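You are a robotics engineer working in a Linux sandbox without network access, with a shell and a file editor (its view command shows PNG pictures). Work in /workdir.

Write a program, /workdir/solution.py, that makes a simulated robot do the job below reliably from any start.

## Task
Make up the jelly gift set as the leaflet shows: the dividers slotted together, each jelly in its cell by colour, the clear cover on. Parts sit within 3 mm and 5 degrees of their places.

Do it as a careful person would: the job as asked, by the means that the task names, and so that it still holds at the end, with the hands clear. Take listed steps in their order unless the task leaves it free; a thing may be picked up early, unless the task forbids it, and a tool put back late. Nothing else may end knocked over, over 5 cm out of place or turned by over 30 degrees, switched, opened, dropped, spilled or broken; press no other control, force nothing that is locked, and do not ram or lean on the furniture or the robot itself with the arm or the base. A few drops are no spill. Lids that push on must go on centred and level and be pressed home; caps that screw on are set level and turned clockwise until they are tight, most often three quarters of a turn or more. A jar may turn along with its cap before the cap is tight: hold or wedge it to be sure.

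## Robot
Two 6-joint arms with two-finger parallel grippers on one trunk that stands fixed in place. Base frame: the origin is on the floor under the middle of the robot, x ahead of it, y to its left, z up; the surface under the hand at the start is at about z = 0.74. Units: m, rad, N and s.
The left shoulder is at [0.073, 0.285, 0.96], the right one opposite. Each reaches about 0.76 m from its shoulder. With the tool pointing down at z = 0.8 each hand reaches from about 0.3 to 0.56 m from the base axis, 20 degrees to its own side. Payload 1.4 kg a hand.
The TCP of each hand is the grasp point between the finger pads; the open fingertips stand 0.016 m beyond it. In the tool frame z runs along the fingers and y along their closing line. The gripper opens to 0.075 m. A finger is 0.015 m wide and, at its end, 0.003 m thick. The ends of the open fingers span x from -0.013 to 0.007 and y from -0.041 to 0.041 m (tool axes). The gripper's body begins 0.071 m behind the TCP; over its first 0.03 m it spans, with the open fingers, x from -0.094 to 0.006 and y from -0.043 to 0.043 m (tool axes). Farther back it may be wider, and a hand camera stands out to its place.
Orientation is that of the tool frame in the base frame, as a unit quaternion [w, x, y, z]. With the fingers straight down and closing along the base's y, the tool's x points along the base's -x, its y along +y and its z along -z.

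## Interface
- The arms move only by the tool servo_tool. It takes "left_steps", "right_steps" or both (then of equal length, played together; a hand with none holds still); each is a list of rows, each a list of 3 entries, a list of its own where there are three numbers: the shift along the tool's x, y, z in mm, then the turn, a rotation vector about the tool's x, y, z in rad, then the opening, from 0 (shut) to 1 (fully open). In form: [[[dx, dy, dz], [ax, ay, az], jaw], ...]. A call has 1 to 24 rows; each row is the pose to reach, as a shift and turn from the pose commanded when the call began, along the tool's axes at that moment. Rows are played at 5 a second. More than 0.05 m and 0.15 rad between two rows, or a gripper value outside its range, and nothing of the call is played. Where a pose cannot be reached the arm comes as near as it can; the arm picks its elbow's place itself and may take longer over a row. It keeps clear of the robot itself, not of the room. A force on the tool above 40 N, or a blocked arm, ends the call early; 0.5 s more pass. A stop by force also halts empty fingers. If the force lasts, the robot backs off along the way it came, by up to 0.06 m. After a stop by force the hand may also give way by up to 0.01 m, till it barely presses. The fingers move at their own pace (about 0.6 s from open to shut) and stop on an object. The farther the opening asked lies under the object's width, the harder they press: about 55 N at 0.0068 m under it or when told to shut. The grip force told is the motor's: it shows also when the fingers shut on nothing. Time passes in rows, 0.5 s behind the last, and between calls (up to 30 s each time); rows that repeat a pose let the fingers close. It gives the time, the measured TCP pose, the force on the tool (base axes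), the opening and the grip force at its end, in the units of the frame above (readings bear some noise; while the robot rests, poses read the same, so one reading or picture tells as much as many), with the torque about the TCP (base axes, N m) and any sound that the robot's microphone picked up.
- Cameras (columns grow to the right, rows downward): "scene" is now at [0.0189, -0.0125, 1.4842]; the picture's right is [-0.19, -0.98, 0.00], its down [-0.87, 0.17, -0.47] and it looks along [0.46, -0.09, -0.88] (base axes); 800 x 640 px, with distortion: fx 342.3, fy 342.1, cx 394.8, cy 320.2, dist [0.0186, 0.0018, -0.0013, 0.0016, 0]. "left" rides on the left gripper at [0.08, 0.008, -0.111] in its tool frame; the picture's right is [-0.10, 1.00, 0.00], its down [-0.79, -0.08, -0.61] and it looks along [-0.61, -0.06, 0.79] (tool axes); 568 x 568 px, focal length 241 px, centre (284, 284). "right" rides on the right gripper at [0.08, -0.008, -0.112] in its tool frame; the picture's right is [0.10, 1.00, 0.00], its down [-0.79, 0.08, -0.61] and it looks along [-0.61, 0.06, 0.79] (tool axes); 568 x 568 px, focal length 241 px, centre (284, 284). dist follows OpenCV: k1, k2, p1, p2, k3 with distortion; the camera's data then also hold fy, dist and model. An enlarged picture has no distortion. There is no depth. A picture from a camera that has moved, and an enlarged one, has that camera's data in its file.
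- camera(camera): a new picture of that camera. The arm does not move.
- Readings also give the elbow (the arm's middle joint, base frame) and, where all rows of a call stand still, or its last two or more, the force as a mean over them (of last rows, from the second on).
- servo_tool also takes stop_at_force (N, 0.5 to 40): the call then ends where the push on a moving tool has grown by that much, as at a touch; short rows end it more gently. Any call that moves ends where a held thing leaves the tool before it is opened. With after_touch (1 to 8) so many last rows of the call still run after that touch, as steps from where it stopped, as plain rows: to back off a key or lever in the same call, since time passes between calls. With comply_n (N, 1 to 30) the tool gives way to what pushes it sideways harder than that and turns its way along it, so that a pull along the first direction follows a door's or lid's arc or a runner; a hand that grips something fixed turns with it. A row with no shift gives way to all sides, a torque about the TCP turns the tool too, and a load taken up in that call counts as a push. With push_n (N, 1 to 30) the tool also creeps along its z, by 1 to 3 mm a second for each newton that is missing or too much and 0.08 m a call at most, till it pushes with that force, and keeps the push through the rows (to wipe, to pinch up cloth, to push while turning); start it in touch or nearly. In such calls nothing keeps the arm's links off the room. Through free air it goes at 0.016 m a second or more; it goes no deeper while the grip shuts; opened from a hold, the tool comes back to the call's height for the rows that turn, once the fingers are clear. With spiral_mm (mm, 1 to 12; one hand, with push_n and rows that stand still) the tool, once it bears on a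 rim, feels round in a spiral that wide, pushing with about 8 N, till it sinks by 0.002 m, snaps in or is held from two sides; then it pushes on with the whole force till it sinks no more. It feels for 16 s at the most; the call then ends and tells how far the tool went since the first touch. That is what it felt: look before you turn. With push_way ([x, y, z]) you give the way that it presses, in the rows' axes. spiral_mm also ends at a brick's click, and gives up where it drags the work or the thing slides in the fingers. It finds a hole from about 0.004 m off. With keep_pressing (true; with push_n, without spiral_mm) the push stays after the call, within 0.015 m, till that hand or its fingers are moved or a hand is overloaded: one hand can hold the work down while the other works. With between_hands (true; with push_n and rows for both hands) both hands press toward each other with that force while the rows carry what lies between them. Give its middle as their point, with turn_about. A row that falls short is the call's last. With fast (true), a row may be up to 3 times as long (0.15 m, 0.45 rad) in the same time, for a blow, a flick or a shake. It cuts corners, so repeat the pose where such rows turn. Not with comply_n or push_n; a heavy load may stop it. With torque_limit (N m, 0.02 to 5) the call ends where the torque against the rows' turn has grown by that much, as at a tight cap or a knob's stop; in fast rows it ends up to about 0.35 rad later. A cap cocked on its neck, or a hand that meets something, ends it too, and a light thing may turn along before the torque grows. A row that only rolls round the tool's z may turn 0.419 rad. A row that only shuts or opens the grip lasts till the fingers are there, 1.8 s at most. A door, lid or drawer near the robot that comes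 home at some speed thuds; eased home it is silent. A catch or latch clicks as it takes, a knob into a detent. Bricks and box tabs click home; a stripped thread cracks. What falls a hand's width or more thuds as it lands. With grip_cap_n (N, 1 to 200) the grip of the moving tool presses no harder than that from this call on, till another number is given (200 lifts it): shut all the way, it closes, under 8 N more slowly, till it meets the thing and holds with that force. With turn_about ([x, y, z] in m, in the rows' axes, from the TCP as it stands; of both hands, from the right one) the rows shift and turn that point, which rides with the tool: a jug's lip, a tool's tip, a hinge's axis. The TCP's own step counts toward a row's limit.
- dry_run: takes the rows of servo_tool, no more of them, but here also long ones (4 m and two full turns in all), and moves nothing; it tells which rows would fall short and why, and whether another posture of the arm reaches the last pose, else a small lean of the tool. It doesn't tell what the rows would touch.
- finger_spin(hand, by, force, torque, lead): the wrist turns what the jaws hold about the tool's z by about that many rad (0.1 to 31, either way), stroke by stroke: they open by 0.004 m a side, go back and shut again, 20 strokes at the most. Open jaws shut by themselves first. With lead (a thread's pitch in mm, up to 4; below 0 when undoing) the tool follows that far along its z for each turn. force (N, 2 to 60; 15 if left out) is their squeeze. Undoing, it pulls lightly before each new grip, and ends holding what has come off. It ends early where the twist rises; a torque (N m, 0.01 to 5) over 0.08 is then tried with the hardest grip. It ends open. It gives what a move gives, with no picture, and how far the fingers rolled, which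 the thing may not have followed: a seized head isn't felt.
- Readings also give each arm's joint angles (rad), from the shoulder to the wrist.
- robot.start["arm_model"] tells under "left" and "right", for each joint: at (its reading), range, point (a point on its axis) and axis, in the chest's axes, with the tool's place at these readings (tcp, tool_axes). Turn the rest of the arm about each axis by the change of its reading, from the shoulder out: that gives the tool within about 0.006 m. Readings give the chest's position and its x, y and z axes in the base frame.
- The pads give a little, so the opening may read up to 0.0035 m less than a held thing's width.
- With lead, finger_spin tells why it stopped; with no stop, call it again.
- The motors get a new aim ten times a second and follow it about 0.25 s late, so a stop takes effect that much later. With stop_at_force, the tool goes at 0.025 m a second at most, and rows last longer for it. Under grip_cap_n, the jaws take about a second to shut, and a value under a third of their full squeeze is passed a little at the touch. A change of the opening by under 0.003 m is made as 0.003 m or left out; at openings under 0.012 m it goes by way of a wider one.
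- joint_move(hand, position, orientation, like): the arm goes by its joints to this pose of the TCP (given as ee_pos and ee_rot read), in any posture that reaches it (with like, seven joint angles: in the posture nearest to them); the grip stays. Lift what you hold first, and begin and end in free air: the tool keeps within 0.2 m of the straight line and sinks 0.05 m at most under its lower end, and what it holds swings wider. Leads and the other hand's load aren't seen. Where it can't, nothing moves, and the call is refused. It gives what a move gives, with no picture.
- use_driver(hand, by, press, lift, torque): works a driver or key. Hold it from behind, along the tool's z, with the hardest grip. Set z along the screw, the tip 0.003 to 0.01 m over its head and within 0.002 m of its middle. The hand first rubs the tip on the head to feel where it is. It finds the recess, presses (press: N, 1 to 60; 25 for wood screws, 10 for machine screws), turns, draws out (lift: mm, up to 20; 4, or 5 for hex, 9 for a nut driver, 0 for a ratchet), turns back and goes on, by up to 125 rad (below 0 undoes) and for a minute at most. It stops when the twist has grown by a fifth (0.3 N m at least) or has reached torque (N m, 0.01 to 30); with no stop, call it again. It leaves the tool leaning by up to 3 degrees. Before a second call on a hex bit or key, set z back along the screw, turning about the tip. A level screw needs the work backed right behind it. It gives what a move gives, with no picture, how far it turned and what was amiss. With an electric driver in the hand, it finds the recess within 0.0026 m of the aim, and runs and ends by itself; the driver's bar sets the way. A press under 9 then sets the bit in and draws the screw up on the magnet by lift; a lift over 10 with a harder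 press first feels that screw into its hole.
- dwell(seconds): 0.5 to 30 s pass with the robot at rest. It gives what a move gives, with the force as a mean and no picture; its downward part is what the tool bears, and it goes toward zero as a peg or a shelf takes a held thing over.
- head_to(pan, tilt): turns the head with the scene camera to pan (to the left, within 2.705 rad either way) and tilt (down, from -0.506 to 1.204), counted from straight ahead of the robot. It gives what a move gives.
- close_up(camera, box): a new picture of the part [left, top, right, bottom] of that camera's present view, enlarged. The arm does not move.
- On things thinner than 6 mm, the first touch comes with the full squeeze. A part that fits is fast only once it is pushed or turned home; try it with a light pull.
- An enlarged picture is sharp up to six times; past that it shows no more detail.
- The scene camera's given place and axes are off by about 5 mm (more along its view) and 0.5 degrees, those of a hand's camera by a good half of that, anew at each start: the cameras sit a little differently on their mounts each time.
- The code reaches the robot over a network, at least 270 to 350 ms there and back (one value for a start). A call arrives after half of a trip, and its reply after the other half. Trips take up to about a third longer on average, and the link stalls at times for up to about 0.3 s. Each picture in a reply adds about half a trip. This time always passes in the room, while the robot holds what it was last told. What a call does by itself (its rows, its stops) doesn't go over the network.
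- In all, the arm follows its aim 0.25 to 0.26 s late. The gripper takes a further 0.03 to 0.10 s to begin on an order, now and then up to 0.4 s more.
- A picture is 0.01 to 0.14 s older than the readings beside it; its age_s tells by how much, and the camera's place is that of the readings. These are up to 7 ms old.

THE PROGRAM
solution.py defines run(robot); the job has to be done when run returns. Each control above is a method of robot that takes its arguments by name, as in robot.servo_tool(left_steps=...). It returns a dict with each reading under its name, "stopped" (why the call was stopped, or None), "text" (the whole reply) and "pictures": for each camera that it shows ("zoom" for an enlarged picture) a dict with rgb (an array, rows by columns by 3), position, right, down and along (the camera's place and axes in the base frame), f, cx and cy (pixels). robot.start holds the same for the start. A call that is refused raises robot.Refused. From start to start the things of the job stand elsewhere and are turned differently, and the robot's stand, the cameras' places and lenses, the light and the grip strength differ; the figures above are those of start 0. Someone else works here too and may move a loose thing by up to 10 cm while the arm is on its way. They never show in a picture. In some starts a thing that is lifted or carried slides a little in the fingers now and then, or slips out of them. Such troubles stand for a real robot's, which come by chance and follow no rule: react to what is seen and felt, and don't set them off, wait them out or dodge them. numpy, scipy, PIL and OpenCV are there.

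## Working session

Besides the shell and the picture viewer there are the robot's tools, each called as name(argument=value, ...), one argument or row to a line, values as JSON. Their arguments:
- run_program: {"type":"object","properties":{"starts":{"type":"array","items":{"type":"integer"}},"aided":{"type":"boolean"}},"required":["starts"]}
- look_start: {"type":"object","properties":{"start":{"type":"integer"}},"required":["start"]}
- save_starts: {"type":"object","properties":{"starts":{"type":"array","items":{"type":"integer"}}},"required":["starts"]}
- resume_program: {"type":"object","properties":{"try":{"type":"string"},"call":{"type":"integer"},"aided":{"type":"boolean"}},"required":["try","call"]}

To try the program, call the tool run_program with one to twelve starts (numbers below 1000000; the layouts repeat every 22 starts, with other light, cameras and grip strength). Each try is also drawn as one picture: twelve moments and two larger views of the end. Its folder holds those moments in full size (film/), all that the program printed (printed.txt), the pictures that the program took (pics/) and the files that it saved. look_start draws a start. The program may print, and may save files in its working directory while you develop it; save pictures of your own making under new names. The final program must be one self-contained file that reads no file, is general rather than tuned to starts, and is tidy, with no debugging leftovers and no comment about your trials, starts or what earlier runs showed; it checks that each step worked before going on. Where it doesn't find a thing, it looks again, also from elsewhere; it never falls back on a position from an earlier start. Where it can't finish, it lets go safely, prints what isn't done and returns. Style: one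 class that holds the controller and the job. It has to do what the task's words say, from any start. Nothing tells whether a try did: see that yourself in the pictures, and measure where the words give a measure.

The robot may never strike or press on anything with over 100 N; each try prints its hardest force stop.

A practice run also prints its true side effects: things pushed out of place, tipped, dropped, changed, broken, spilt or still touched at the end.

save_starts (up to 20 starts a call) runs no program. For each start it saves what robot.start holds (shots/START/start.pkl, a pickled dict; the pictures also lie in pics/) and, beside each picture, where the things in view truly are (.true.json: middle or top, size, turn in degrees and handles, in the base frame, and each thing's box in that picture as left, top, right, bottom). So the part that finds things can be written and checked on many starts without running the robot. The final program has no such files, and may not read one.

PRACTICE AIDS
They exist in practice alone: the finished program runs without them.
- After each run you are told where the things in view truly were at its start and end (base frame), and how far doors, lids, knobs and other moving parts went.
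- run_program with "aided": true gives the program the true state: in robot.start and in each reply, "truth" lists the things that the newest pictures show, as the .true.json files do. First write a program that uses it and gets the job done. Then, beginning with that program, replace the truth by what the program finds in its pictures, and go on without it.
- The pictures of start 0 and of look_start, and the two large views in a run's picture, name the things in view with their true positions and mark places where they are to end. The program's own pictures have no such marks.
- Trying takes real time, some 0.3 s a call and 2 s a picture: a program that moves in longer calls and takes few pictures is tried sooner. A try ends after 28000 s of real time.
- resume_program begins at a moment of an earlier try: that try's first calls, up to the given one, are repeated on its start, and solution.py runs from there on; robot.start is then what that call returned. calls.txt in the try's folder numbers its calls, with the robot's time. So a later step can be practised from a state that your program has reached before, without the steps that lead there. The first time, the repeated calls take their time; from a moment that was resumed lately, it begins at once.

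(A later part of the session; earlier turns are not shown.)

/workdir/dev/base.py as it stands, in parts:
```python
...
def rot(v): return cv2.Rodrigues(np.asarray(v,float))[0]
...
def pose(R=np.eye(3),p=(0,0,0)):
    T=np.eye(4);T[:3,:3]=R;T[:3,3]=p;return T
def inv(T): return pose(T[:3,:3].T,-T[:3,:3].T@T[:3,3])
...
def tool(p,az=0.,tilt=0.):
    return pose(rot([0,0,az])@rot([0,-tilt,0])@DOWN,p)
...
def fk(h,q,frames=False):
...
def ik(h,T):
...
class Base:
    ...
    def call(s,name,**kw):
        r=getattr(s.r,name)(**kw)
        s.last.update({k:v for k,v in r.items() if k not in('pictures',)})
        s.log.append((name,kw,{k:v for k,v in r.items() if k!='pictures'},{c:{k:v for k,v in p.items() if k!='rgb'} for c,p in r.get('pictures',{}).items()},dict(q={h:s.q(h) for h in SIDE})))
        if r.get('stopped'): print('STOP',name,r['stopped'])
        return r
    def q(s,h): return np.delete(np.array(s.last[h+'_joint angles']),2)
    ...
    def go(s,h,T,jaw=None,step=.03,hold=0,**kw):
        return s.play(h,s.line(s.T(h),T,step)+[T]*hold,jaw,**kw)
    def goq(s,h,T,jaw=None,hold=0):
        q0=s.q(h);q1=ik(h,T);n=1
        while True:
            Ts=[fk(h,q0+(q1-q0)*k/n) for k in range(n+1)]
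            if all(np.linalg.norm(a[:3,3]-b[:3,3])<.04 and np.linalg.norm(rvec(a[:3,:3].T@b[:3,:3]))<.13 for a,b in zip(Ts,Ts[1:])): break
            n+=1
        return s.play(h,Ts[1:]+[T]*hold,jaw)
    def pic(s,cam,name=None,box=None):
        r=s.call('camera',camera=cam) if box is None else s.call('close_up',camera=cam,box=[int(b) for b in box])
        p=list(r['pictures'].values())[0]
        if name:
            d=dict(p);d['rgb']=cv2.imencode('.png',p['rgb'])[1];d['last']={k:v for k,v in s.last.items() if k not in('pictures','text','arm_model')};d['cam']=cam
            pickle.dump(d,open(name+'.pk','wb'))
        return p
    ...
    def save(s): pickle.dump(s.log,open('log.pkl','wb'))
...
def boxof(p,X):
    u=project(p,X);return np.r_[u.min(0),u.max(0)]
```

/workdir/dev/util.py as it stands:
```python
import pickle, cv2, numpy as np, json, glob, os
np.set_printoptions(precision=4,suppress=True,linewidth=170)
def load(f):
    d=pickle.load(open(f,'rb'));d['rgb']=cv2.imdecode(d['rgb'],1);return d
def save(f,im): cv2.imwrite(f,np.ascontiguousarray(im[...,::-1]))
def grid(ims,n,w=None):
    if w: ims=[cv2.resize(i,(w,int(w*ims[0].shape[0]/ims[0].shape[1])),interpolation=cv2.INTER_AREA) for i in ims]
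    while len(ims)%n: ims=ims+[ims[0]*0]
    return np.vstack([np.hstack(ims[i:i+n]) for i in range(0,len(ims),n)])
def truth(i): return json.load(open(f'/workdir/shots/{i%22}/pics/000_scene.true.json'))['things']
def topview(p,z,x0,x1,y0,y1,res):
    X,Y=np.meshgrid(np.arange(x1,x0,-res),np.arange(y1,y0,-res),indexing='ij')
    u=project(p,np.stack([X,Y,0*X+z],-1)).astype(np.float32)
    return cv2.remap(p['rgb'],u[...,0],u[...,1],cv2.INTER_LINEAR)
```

```bash
cd /workdir && cat > dev/e5.py <<'EOF'
def dT(x): return pose(rot(x[3:]),x[:3])
OFF=np.radians([-0.3,-0.16+.42,-0.7+.54,1.51+.025,-0.25,1.03]);BASE=dT(np.r_[np.array([14.31,-2.65,-6.75])/1e3,np.radians([-.05,-.68,.23])])
def cmd(T): return fk('right',ik('right',inv(BASE)@T)-OFF)
def run(robot):
    b=Base(robot);h='right'
    def true(): return BASE@fk(h,b.q(h)+OFF)
    def show(tag):
        T=b.T(h);print(tag,'pos',(T[:3,3]*1e3).round(1),'true',(true()[:3,3]*1e3).round(1),'q',b.q(h).round(3),'F',b.last[h+'_contact_force'],'w',b.last[h+'_width'],b.last[h+'_grip_force'],b.last['time'])
    b.goq('left',tool([.25,.45,.98],.65))
    J=np.array([.468,-.26])
    b.goq(h,cmd(tool([*J,.86],.1)));show('hover')
    def raw(d,a=(0,0,0),n=1): b.call('servo_tool',right_steps=[[list(d),list(a),1.]]*n)
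    for k in range(3): raw((0,0,0));show('zero')
    for k in range(6): raw((.5,0,0));show('x.5')
    for k in range(6): raw((0,.5,0));show('y.5')
    for k in range(3): raw((0,-1,0),n=4);show('y-1 n4')
    for k in range(3): raw((0,0,1));show('z1')
    for k in range(3): raw((0,0,0),(0,0,.003));show('roll')
    b.pic(h,'j0')
    def to(T,jaw=None,n=2,**kw):
        for k in range(n): r=b.go(h,cmd(T),jaw,step=.02,**kw)
        return r
    to(tool([*J,.787],.1));show('down');b.pic(h,'j1')
    r=b.call('servo_tool',right_steps=[[[0,0,0],[0,0,0],0.]],grip_cap_n=8);b.jaw[h]=0.;show('grip8');print(r['text']);b.pic(h,'j2')
    b.call('servo_tool',right_steps=[[[0,0,0],[0,0,0],0.]]*2,grip_cap_n=20);show('grip20')
    to(tool([*J,.86],.1));show('lift');b.pic(h,'j3');b.pic('scene','j3s',boxof(b.pic('scene'),np.r_[J,.84]+.08*np.vstack([np.eye(3),-np.eye(3)])))
    b.call('servo_tool',right_steps=[[[0,0,0],[0,0,0],0.]]*2,grip_cap_n=200);show('grip200');b.pic(h,'j4')
    r=to(tool([*J,.784],.1),n=1,stop_at_force=8);show('set');print(r['stopped'])
    b.call('servo_tool',right_steps=[[[0,0,0],[0,0,0],.8]]);b.jaw[h]=.8;show('open')
    to(tool([*J,.87],.1),n=1)
    D=np.array([.348,-.017]);az=np.radians(74)
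    b.goq(h,cmd(tool([*D,.85],az)),jaw=.3);to(tool([*D,.85],az),n=1);b.pic(h,'d0')
    to(tool([*D,.779],az));show('ddown');b.pic(h,'d1')
    b.call('servo_tool',right_steps=[[[0,0,0],[0,0,0],0.]]);b.jaw[h]=0.;show('dgrip');b.pic(h,'d2')
    to(tool([*D,.83],az));show('dlift');b.pic(h,'d3')
    az=np.radians(92);P=np.array([.501,-.044])+.027*np.array([np.sin(az),-np.cos(az)])
    to(tool([*P,.83],az));to(tool([*P,.81],az));show('above');b.pic(h,'d4')
    p=b.pic('scene');B=boxof(p,np.r_[.501,-.044,.77]+.14*np.vstack([np.eye(3),-np.eye(3)]));b.pic('scene','d4s',B)
    for z in(.802,.796,.79,.783,.776):
        r=to(tool([*P,z],az),n=1);show('in%.3f'%z)
    b.pic(h,'d5');b.pic('scene','d5s',B)
    b.call('servo_tool',right_steps=[[[0,0,0],[0,0,0],.3]]);b.jaw[h]=.3
    to(tool([*P,.85],az),n=1);b.pic('scene','d6s',B)
    W=np.array([.501,-.044])-.083*np.array([np.sin(az),-np.cos(az)])
    to(tool([*W,.85],az),.4);to(tool([*W,.775],az));b.call('servo_tool',right_steps=[[[0,0,0],[0,0,0],0.]],grip_cap_n=25);b.jaw[h]=0.;show('wall')
    to(tool([W[0]-.005,W[1]-.02,.775],az),n=1);show('drag')
    b.call('servo_tool',right_steps=[[[0,0,0],[0,0,0],.4]]);b.jaw[h]=.4
    to(tool([*W,.88],az),n=1);b.pic('scene','d7s',B)
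    b.save()
EOF
cat dev/base.py dev/e5.py > solution.py
```

```text
(no output)
```

run_program(
  starts=[0],
  aided=true,
)

```text
start 0: the program crashed; ended at 64 s after 54 calls; force stops 0; side effects: gift long is still touched; picture: runs/009_start0/film.png
truly, at the start (base frame, m): wooden gift tray middle [0.501, -0.044, 0.757], turned -88.0 degrees; long divider middle [0.313, -0.007, 0.762], turned -106.0 degrees; long divider middle [0.348, -0.017, 0.762], turned -106.0 degrees; short divider middle [0.287, 0.224, 0.762], turned -93.0 degrees; short divider middle [0.323, 0.223, 0.762], turned -93.0 degrees; short divider middle [0.359, 0.221, 0.762], turned -93.0 degrees; orange jelly middle [0.293, -0.324, 0.762], turned -162.0 degrees; purple jelly middle [0.354, -0.224, 0.762], turned -70.0 degrees; green jelly middle [0.572, -0.208, 0.762], turned -87.0 degrees; pink jelly middle [0.337, -0.397, 0.762], turned -96.0 degrees; yellow jelly middle [0.642, -0.363, 0.762], turned -149.0 degrees; red jelly middle [0.65, -0.15, 0.762], turned -72.0 degrees; red jelly middle [0.454, -0.479, 0.762], turned -89.0 degrees; yellow jelly middle [0.482, -0.409, 0.762], turned -88.0 degrees; pink jelly middle [0.468, -0.26, 0.762], turned -85.0 degrees; green jelly middle [0.355, -0.467, 0.762], turned 99.0 degrees
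truly, at the end (base frame, m): wooden gift tray middle [0.501, -0.044, 0.757], turned -88.0 degrees; long divider middle [0.313, -0.007, 0.762], turned -106.0 degrees; long divider middle [0.349, -0.016, 0.815], turned -106.0 degrees; short divider middle [0.287, 0.224, 0.762], turned -93.0 degrees; short divider middle [0.323, 0.223, 0.762], turned -93.0 degrees; short divider middle [0.359, 0.221, 0.762], turned -93.0 degrees; orange jelly middle [0.293, -0.324, 0.762], turned -162.0 degrees; purple jelly middle [0.354, -0.224, 0.762], turned -70.0 degrees; green jelly middle [0.572, -0.208, 0.762], turned -87.0 degrees; pink jelly middle [0.337, -0.397, 0.762], turned -96.0 degrees; yellow jelly middle [0.642, -0.363, 0.762], turned -149.0 degrees; red jelly middle [0.65, -0.15, 0.762], turned -72.0 degrees; red jelly middle [0.454, -0.479, 0.762], turned -89.0 degrees; yellow jelly middle [0.482, -0.409, 0.762], turned -88.0 degrees; pink jelly middle [0.467, -0.259, 0.762], turned -86.0 degrees; green jelly middle [0.355, -0.467, 0.762], turned 99.0 degrees
321, 1.567, -0.017]
left_elbow: [0.088, 0.322, 1.2241]
right_ee_pos: [0.469, -0.2587, 0.7883]
right_ee_rot: [0.013, -0.057, 0.998, -0.001]
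right_contact_force: [3.3, 1.4, 3.1]
right_mean force: [1.12, 0.15, 0.49]
right_torque: [0.02, 0.04, 0.01]
right_width: 0.044
right_grip_force: 10.2
right_joint angles: [0.103, 0.853, 0.0, 1.382, 0.881, 1.574, -0.01]
right_elbow: [0.2779, -0.2771, 1.1329]
right joints allow a turn about the tool's z of: [2.094, -2.094]
chest position: [0.0001, 0.0, 0.96]
chest axes: [[1.0, 0.0, 0.0], [0.0, 1.0, 0.0], [0.0, 0.0, 1.0]]
head pan, tilt: [-0.19, 1.08]
grip20 pos [ 469.3 -258.6  788.4] true [ 468.7 -259.9  786.9] q [ 0.103  0.86   1.372  0.89   1.573 -0.01 ] F [-2.9, 0.1, 0.1] w 0.0437 16.1 39.5
lift pos [ 470.3 -259.1  862.9] true [ 469.4 -260.1  861.5] q [ 0.103  0.768  1.227  1.126  1.573 -0.019] F [-2.7, -0.6, -1.2] w 0.0437 16.7 42.0
grip200 pos [ 469.2 -259.3  862. ] true [ 468.5 -260.2  860.8] q [ 0.103  0.768  1.23   1.126  1.573 -0.019] F [-0.3, -0.3, -1.5] w 0.0434 53.3 44.5
set pos [ 468.1 -258.7  788.1] true [ 467.7 -260.4  786.9] q [ 0.103  0.855  1.381  0.885  1.573 -0.019] F [3.5, -0.5, 2.1] w 0.0434 54.2 48.9
None
open pos [ 468.  -258.2  788.1] true [ 468.2 -259.5  786.9] q [ 0.105  0.86   1.372  0.892  1.574 -0.014] F [0.0, -0.1, 0.6] w 0.0605 0.1 50.5
ddown pos [347.1 -10.6 781.1] true [348.6 -16.6 778.2] q [ 0.836  0.845  1.431  0.85   1.566 -0.475] F [-3.4, -4.1, 1.3] w 0.0223 0.0 59.3
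dgrip pos [346.5 -10.2 780.5] true [348.  -16.1 778. ] q [ 0.838  0.843  1.435  0.846  1.566 -0.475] F [1.7, 0.4, 0.6] w 0.0022 55.5 60.9
dlift pos [347.9 -10.7 833.8] true [348.7 -17.  830.7] q [ 0.834  0.761  1.358  1.005  1.566 -0.475] F [-1.6, -2.2, -0.2] w 0.0022 54.9 63.7
Traceback (most recent call last):
  File "solution.py", line 122, in run
    to(tool([*P,.83],az));to(tool([*P,.81],az));show('above');b.pic(h,'d4')
    ~~^^^^^^^^^^^^^^^^^^^
  File "solution.py", line 106, in to
    for k in range(n): r=b.go(h,cmd(T),jaw,step=.02,**kw)
                                ~~~^^^
  File "solution.py", line 88, in cmd
    def cmd(T): return fk('right',ik('right',inv(BASE)@T)-OFF)
                                  ~~~~~~~~~~~~~~~~~~~~~~~^~~~
TypeError: unsupported operand type(s) for -: 'NoneType' and 'float'
```

```bash
cd /workdir && head -32 runs/009_start0/printed.txt | cut -c1-170; rm -f v/a.png; python3 -c "
exec(open('dev/lib.py').read())
ims=[load(f'runs/009_start0/{n}.pk')['rgb'] for n in ['j0','j1','j3','d0','d1','d3']]
save('v/a.png',grid(ims,3))"
```

```text
hover pos [ 469.1 -258.   859.5] true [ 468.3 -259.   858.3] q [ 0.105  0.773  1.232  1.122  1.573 -0.01 ] F [-4.7, -0.9, -1.0] w 0.075 0.0 5.1
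zero pos [ 469.6 -258.   859.5] true [ 468.3 -259.1  858.3] q [ 0.105  0.773  1.232  1.122  1.574 -0.009] F [-3.0, 0.0, 0.3] w 0.075 0.1 6.1
zero pos [ 469.6 -258.   859.5] true [ 468.9 -259.   858.7] q [ 0.105  0.773  1.23   1.122  1.574 -0.009] F [-2.6, -0.4, -0.1] w 0.075 0.0 7.1
zero pos [ 469.6 -258.   859.5] true [ 468.9 -259.   858.7] q [ 0.105  0.773  1.23   1.122  1.574 -0.009] F [-1.6, -1.2, 0.1] w 0.075 0.1 8.1
x.5 pos [ 468.5 -257.9  858.9] true [ 467.4 -259.2  858.3] q [ 0.105  0.771  1.236  1.122  1.574 -0.01 ] F [-2.0, 0.3, -0.4] w 0.075 0.1 9.1
x.5 pos [ 468.5 -257.8  859.1] true [ 467.4 -259.2  858.3] q [ 0.105  0.771  1.236  1.122  1.574 -0.01 ] F [1.3, 0.5, -0.8] w 0.075 0.1 10.1
x.5 pos [ 467.  -258.6  859.3] true [ 465.9 -260.2  858.5] q [ 0.103  0.766  1.244  1.121  1.574 -0.01 ] F [2.9, -0.7, 0.9] w 0.075 0.1 11.1
x.5 pos [ 466.5 -258.4  859.7] true [ 465.4 -259.5  858.9] q [ 0.105  0.764  1.246  1.121  1.574 -0.01 ] F [5.5, 0.3, -0.3] w 0.075 0.0 12.1
x.5 pos [ 466.1 -258.5  860.6] true [ 465.1 -259.5  859.7] q [ 0.105  0.761  1.248  1.121  1.574 -0.01 ] F [3.0, 0.8, 0.4] w 0.075 0.0 13.1
x.5 pos [ 466.1 -258.5  860.6] true [ 465.1 -259.5  859.7] q [ 0.105  0.761  1.248  1.121  1.574 -0.01 ] F [2.7, 0.1, -0.5] w 0.075 0.1 14.1
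y.5 pos [ 464.6 -258.3  861.3] true [ 464.1 -259.6  860.1] q [ 0.105  0.756  1.255  1.119  1.574 -0.01 ] F [2.3, -0.4, 0.2] w 0.075 0.0 15.1
y.5 pos [ 464.5 -258.3  861.3] true [ 463.5 -259.6  859.7] q [ 0.105  0.756  1.257  1.119  1.574 -0.01 ] F [2.8, 0.5, 0.0] w 0.075 0.0 16.1
y.5 pos [ 465.1 -257.6  861.2] true [ 464.5 -259.1  860.1] q [ 0.106  0.757  1.253  1.119  1.574 -0.01 ] F [-1.9, -0.9, -0.3] w 0.075 0.1 17.0
y.5 pos [ 464.7 -257.7  861.1] true [ 464.  -259.2  860.1] q [ 0.106  0.756  1.255  1.119  1.574 -0.01 ] F [2.7, 0.2, -0.8] w 0.075 0.1 18.0
y.5 pos [ 465.7 -257.   861.8] true [ 465.1 -258.3  860.9] q [ 0.108  0.756  1.251  1.119  1.574 -0.01 ] F [3.7, 0.4, -0.7] w 0.075 0.0 19.0
y.5 pos [ 465.7 -256.2  861.8] true [ 464.7 -257.5  860.8] q [ 0.11   0.757  1.25   1.121  1.574 -0.009] F [-2.3, -1.1, 0.4] w 0.075 0.0 20.0
y-1 n4 pos [ 466.  -256.9  861.8] true [ 464.9 -258.2  861.2] q [ 0.108  0.756  1.25   1.121  1.574 -0.009] F [0.1, 0.2, 0.0] w 0.075 0.0 21.6
y-1 n4 pos [ 466.  -257.4  862. ] true [ 464.7 -259.1  861. ] q [ 0.106  0.756  1.251  1.121  1.574 -0.01 ] F [1.1, -0.5, 0.7] w 0.075 0.0 23.2
y-1 n4 pos [ 466.1 -258.6  862. ] true [ 464.7 -259.5  861. ] q [ 0.105  0.756  1.251  1.121  1.574 -0.01 ] F [0.3, 0.8, -0.7] w 0.075 0.0 24.8
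z1 pos [ 465.9 -258.4  861.3] true [ 464.6 -259.5  860.1] q [ 0.105  0.757  1.253  1.119  1.574 -0.01 ] F [0.4, 0.3, 0.6] w 0.075 0.3 25.8
z1 pos [ 465.5 -258.3  860.4] true [ 464.6 -259.5  859. ] q [ 0.105  0.757  1.257  1.114  1.574 -0.01 ] F [0.4, -0.6, -0.6] w 0.075 0.1 26.7
z1 pos [ 465.4 -258.7  858.6] true [ 464.6 -259.5  857.8] q [ 0.105  0.757  1.262  1.108  1.574 -0.01 ] F [-1.4, -0.8, 0.1] w 0.075 0.0 27.7
roll pos [ 465.3 -258.7  858.7] true [ 464.6 -259.6  857.8] q [ 0.105  0.757  1.262  1.108  1.574 -0.012] F [0.3, 0.4, 0.5] w 0.075 0.0 28.7
roll pos [ 465.3 -258.7  858.6] true [ 464.6 -259.6  857.8] q [ 0.105  0.757  1.262  1.108  1.574 -0.012] F [-0.6, 0.6, 0.5] w 0.075 0.1 29.7
roll pos [ 465.3 -258.7  858.6] true [ 464.6 -259.6  857.8] q [ 0.105  0.757  1.262  1.108  1.574 -0.012] F [-0.1, 0.1, 0.7] w 0.075 0.1 30.7
down pos [ 468.  -258.1  787. ] true [ 468.1 -259.3  786.2] q [ 0.105  0.86   1.375  0.888  1.574 -0.01 ] F [2.4, 0.4, -0.5] w 0.075 0.0 33.7
grip8 pos [ 469.  -258.7  788.3] true [ 468.6 -260.1  787.3] q [ 0.103  0.853  1.382  0.881  1.574 -0.01 ] F [3.3, 1.4, 3.1] w 0.044 10.2 37.4
time: 37.4
left_ee_pos: [0.2499, 0.4512, 0.9806]
left_ee_rot: [0.0, -0.321, 0.947, -0.002]
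left_contact_force: [0.7, 0.1, -0.1]
left_mean force: [0.15, 0.17, 0.09]
```

View /workdir/v/a.png

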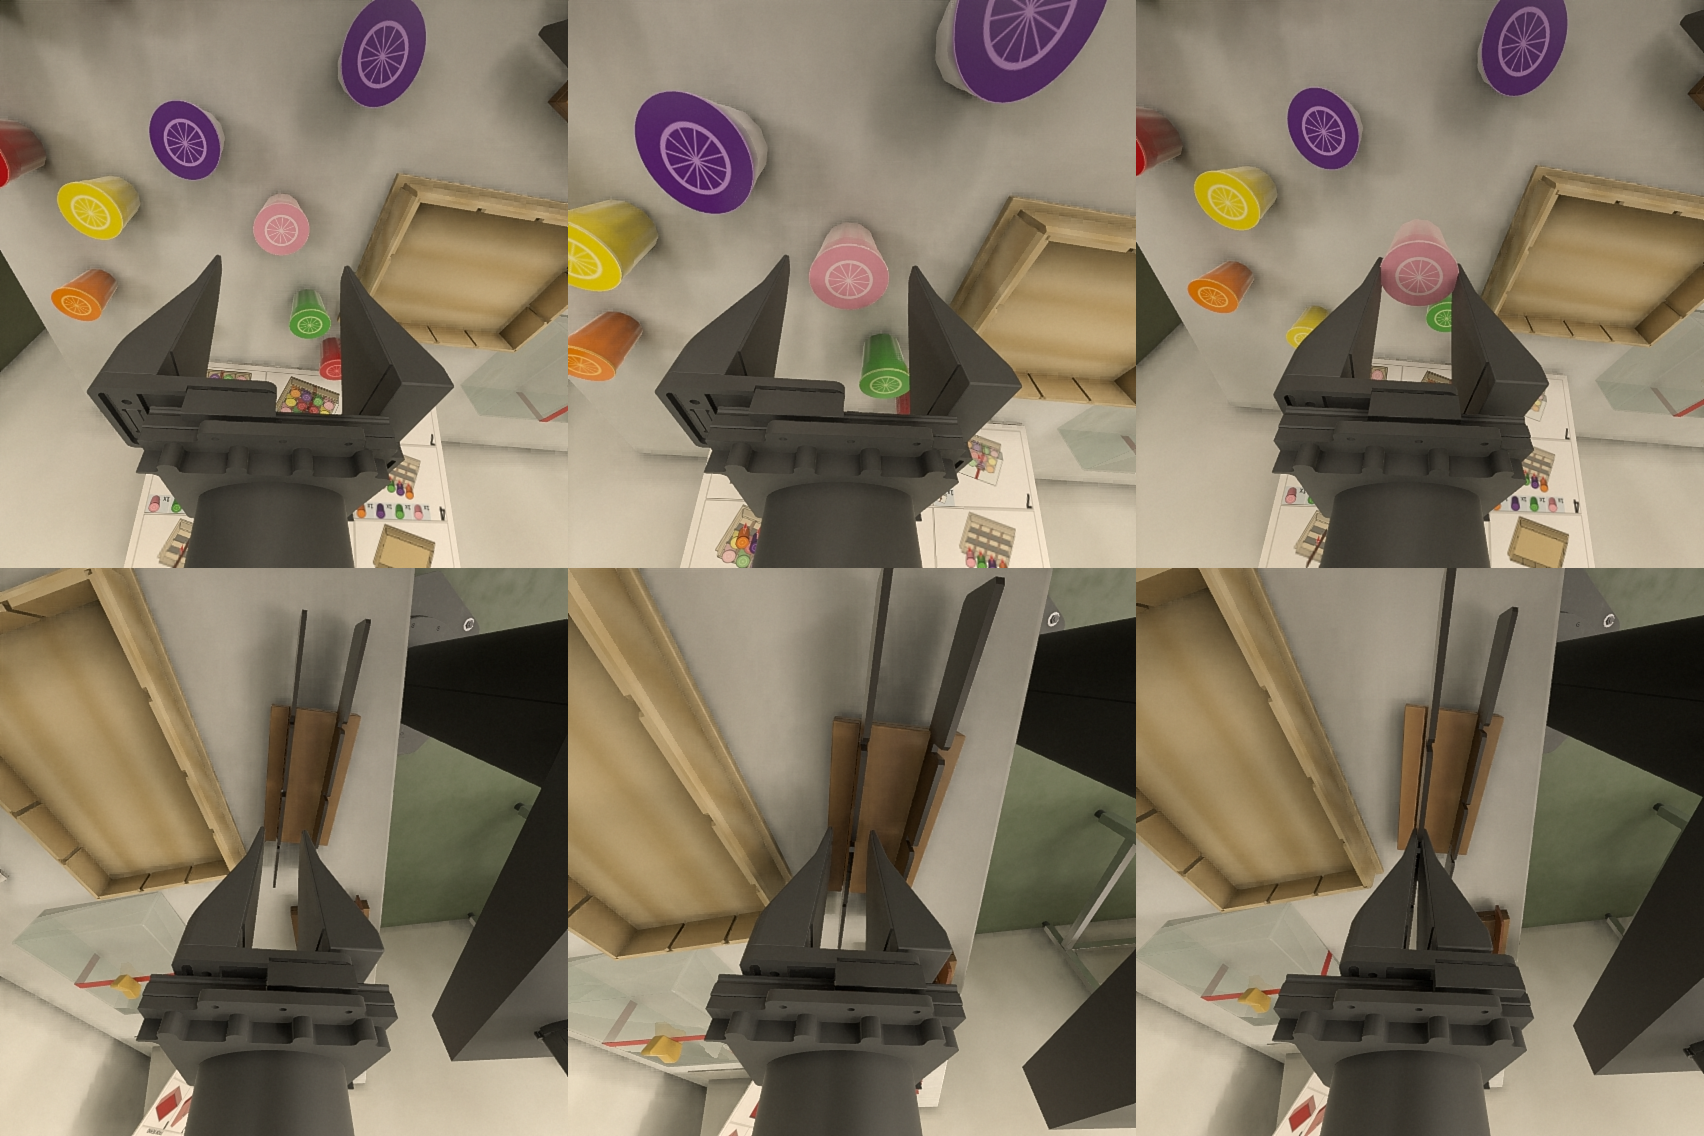

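```bash
cd /workdir && python3 - <<'EOF'
s=open('dev/e5.py').read()
a=s.index("    J=np.array");b=s.index("    def to(T")
s=s[:a]+s[b:]
a=s.index("    to(tool([*J,.787]");b=s.index("    D=np.array")
s=s[:a]+"    b.call('servo_tool',right_steps=[[[0,0,0],[0,0,0],0.]]);show('empty shut')\n"+s[b:]
s=s.replace("    D=np.array","    tool=lambda p,a:globals()['tool'](p,a,.45)\n    D=np.array")
s=s.replace("[*D,.779]","[*D,.778]").replace(".783,.776)",".783,.775,.772)")
open('dev/e6.py','w').write(s)
EOF
cat dev/base.py dev/e6.py > solution.py; python3 -c "
exec(open('solution.py').read())
for z in (.85,.776):print(ik('right',inv(BASE)@tool([.528,-.043,z],np.radians(92),.45)),ik('right',inv(BASE)@tool([.348,-.017,z],np.radians(74),.45)),ik('right',inv(BASE)@tool([.418,-.047,z+.03],np.radians(92),.45)))"
```

```text
[ 0.44747013  1.07319864  0.71343406  1.17175799  1.15587695 -1.1128445 ] [ 0.7387974   0.39361383  1.88417331  0.48027485  1.33390996 -0.49986781] [ 0.55304272  0.55175059  1.50773517  0.8546566   1.17742622 -1.0004266 ]
[ 0.44832093  1.11993652  0.91851107  0.91957471  1.1560321  -1.11193045] [ 0.74051145  0.55123517  1.99185502  0.21458863  1.33455166 -0.49823287] [ 0.55427871  0.65418759  1.65581548  0.60363978  1.17770523 -0.99912301]
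```

run_program(
  starts=[0],
  aided=true,
)

```text
start 0: the program crashed; ended at 0 s after 0 calls; force stops 0; side effects: none; picture: runs/010_start0/film.png
truly, at the start (base frame, m): wooden gift tray middle [0.501, -0.044, 0.757], turned -88.0 degrees; long divider middle [0.313, -0.007, 0.762], turned -106.0 degrees; long divider middle [0.348, -0.017, 0.762], turned -106.0 degrees; short divider middle [0.287, 0.224, 0.762], turned -93.0 degrees; short divider middle [0.323, 0.223, 0.762], turned -93.0 degrees; short divider middle [0.359, 0.221, 0.762], turned -93.0 degrees; orange jelly middle [0.293, -0.324, 0.762], turned -162.0 degrees; purple jelly middle [0.354, -0.224, 0.762], turned -70.0 degrees; green jelly middle [0.572, -0.208, 0.762], turned -87.0 degrees; pink jelly middle [0.337, -0.397, 0.762], turned -96.0 degrees; yellow jelly middle [0.642, -0.363, 0.762], turned -149.0 degrees; red jelly middle [0.65, -0.15, 0.762], turned -72.0 degrees; red jelly middle [0.454, -0.479, 0.762], turned -89.0 degrees; yellow jelly middle [0.482, -0.409, 0.762], turned -88.0 degrees; pink jelly middle [0.468, -0.26, 0.762], turned -85.0 degrees; green jelly middle [0.355, -0.467, 0.762], turned 99.0 degrees
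truly, at the end (base frame, m): wooden gift tray middle [0.501, -0.044, 0.757], turned -88.0 degrees; long divider middle [0.313, -0.007, 0.762], turned -106.0 degrees; long divider middle [0.348, -0.017, 0.762], turned -106.0 degrees; short divider middle [0.287, 0.224, 0.762], turned -93.0 degrees; short divider middle [0.323, 0.223, 0.762], turned -93.0 degrees; short divider middle [0.359, 0.221, 0.762], turned -93.0 degrees; orange jelly middle [0.293, -0.324, 0.762], turned -162.0 degrees; purple jelly middle [0.354, -0.224, 0.762], turned -70.0 degrees; green jelly middle [0.572, -0.208, 0.762], turned -87.0 degrees; pink jelly middle [0.337, -0.397, 0.762], turned -96.0 degrees; yellow jelly middle [0.642, -0.363, 0.762], turned -149.0 degrees; red jelly middle [0.65, -0.15, 0.762], turned -72.0 degrees; red jelly middle [0.454, -0.479, 0.762], turned -89.0 degrees; yellow jelly middle [0.482, -0.409, 0.762], turned -88.0 degrees; pink jelly middle [0.468, -0.26, 0.762], turned -85.0 degrees; green jelly middle [0.355, -0.467, 0.762], turned 99.0 degrees
Traceback (most recent call last):
  File "solution.py", line 94, in run
    b.goq('left',tool([.25,.45,.98],.65))
                 ^^^^
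UnboundLocalError: cannot access local variable 'tool' where it is not associated with a value
```

```bash
cd /workdir && python3 - <<'EOF'
s=open('dev/e6.py').read()
a=s.index("    tool=lambda")
s=s[:a]+s[a:].replace("tool=lambda p,a:globals()['tool'](p,a,.45)","tl=lambda p,a:XX(p,a,.45)").replace("tool(","tl(").replace("XX(","tool(")
open('dev/e6.py','w').write(s)
EOF
cat dev/base.py dev/e6.py > solution.py; tail -25 dev/e6.py | head -5
```

```text
    b.goq('left',tool([.25,.45,.98],.65))
    def to(T,jaw=None,n=2,**kw):
        for k in range(n): r=b.go(h,cmd(T),jaw,step=.02,**kw)
        return r
    b.call('servo_tool',right_steps=[[[0,0,0],[0,0,0],0.]]);show('empty shut')
```

run_program(
  starts=[0],
  aided=true,
)

```text
start 0: the program ran to its end; ended at 48 s after 40 calls; force stops 0; side effects: none; picture: runs/011_start0/film.png
truly, at the start (base frame, m): wooden gift tray middle [0.501, -0.044, 0.757], turned -88.0 degrees; long divider middle [0.313, -0.007, 0.762], turned -106.0 degrees; long divider middle [0.348, -0.017, 0.762], turned -106.0 degrees; short divider middle [0.287, 0.224, 0.762], turned -93.0 degrees; short divider middle [0.323, 0.223, 0.762], turned -93.0 degrees; short divider middle [0.359, 0.221, 0.762], turned -93.0 degrees; orange jelly middle [0.293, -0.324, 0.762], turned -162.0 degrees; purple jelly middle [0.354, -0.224, 0.762], turned -70.0 degrees; green jelly middle [0.572, -0.208, 0.762], turned -87.0 degrees; pink jelly middle [0.337, -0.397, 0.762], turned -96.0 degrees; yellow jelly middle [0.642, -0.363, 0.762], turned -149.0 degrees; red jelly middle [0.65, -0.15, 0.762], turned -72.0 degrees; red jelly middle [0.454, -0.479, 0.762], turned -89.0 degrees; yellow jelly middle [0.482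, -0.409, 0.762], turned -88.0 degrees; pink jelly middle [0.468, -0.26, 0.762], turned -85.0 degrees; green jelly middle [0.355, -0.467, 0.762], turned 99.0 degrees
truly, at the end (base frame, m): wooden gift tray middle [0.495, -0.06, 0.757], turned -88.0 degrees; long divider middle [0.313, -0.007, 0.762], turned -106.0 degrees; long divider middle [0.522, -0.058, 0.76], turned -88.0 degrees; short divider middle [0.287, 0.224, 0.762], turned -93.0 degrees; short divider middle [0.323, 0.223, 0.762], turned -93.0 degrees; short divider middle [0.359, 0.221, 0.762], turned -93.0 degrees; orange jelly middle [0.293, -0.324, 0.762], turned -162.0 degrees; purple jelly middle [0.354, -0.224, 0.762], turned -70.0 degrees; green jelly middle [0.572, -0.208, 0.762], turned -87.0 degrees; pink jelly middle [0.337, -0.397, 0.762], turned -96.0 degrees; yellow jelly middle [0.642, -0.363, 0.762], turned -149.0 degrees; red jelly middle [0.65, -0.15, 0.762], turned -72.0 degrees; red jelly middle [0.454, -0.479, 0.762], turned -89.0 degrees; yellow jelly middle [0.482, -0.409, 0.762], turned -88.0 degrees; pink jelly middle [0.468, -0.26, 0.762], turned -85.0 degrees; purple jelly middle [0.419, -0.334, 0.762], turned -97.0 degrees
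empty shut pos [ 363.2 -278.6  959.1] true [ 361.5 -279.6  957.5] q [0.059 0.288 1.576 1.274 1.567 0.059] F [1.0, -0.6, 0.4] w 0.0 40.3 4.9
ddown pos [346.4 -11.4 782.8] true [347.  -17.3 777. ] q [ 0.747  0.545  1.99   0.201  1.339 -0.518] F [-1.8, -2.1, 2.4] w 0.022 0.1 11.9
dgrip pos [346.5 -11.4 783.1] true [347.3 -17.1 777.8] q [ 0.747  0.543  1.99   0.201  1.339 -0.518] F [-0.2, 0.0, -0.1] w 0.0022 54.6 13.6
dlift pos [348.2 -11.6 834.8] true [348.6 -16.7 829.7] q [ 0.742  0.429  1.92   0.382  1.333 -0.52 ] F [0.5, 0.7, -0.8] w 0.0022 54.6 16.4
above pos [529.5 -39.4 810.5] true [528.7 -44.4 807.9] q [ 0.45   1.079  0.864  0.986  1.159 -1.136] F [6.9, 4.1, -0.7] w 0.0022 55.1 22.8
in0.802 pos [528.8 -38.8 805.6] true [528.3 -43.4 803.5] q [ 0.452  1.073  0.894  0.955  1.159 -1.136] F [3.9, 1.4, -0.7] w 0.0022 54.3 25.1
in0.796 pos [528.5 -38.2 800.3] true [527.7 -43.  797.2] q [ 0.454  1.089  0.887  0.953  1.162 -1.129] F [-0.2, -0.5, 0.6] w 0.0022 54.8 26.0
in0.790 pos [528.8 -39.5 791.6] true [528.3 -43.9 788.9] q [ 0.452  1.1    0.899  0.932  1.161 -1.133] F [-6.7, -2.1, 0.2] w 0.0022 55.1 27.0
in0.783 pos [528.9 -39.1 786.7] true [528.5 -43.8 784. ] q [ 0.452  1.112  0.895  0.927  1.161 -1.131] F [-1.1, -0.5, 0.1] w 0.0022 54.9 28.0
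in0.775 pos [528.3 -38.3 779.9] true [527.8 -42.9 776.9] q [ 0.454  1.121  0.906  0.908  1.161 -1.131] F [1.5, 0.3, 4.7] w 0.0022 55.0 29.0
in0.772 pos [527.7 -38.4 778.4] true [527.4 -43.2 775.1] q [ 0.454  1.107  0.942  0.876  1.161 -1.129] F [-4.3, -0.8, 10.1] w 0.0022 54.8 30.0
wall pos [417.9 -43.  777.9] true [417.9 -47.7 774.1] q [ 0.559  0.709  1.702  0.471  1.183 -1.014] F [0.4, 1.2, 0.5] w 0.0068 28.2 43.2
drag pos [413.3 -59.2 778.4] true [413.  -64.2 774.6] q [ 0.531  0.675  1.759  0.468  1.176 -1.054] F [3.0, 1.3, -2.4] w 0.0068 27.6 44.2
```

```bash
cd /workdir
rm -f v/a.png; python3 -c "
exec(open('dev/lib.py').read())
ims=[load(f'sv/{i}/{n}.pk')['rgb'] for i,n in [(0,'long'),(3,'short'),(5,'long'),(8,'short')]]
save('v/a.png',grid(ims,2,700))
ims=[load(f'sv/{i}/{n}.pk')['rgb'] for i,n in [(0,'fl'),(0,'fr'),(3,'R0z'),(3,'L2z'),(3,'L0z'),(7,'R2z')]]
save('v/b.png',grid(ims,3))"
```

```text
(no output)
```

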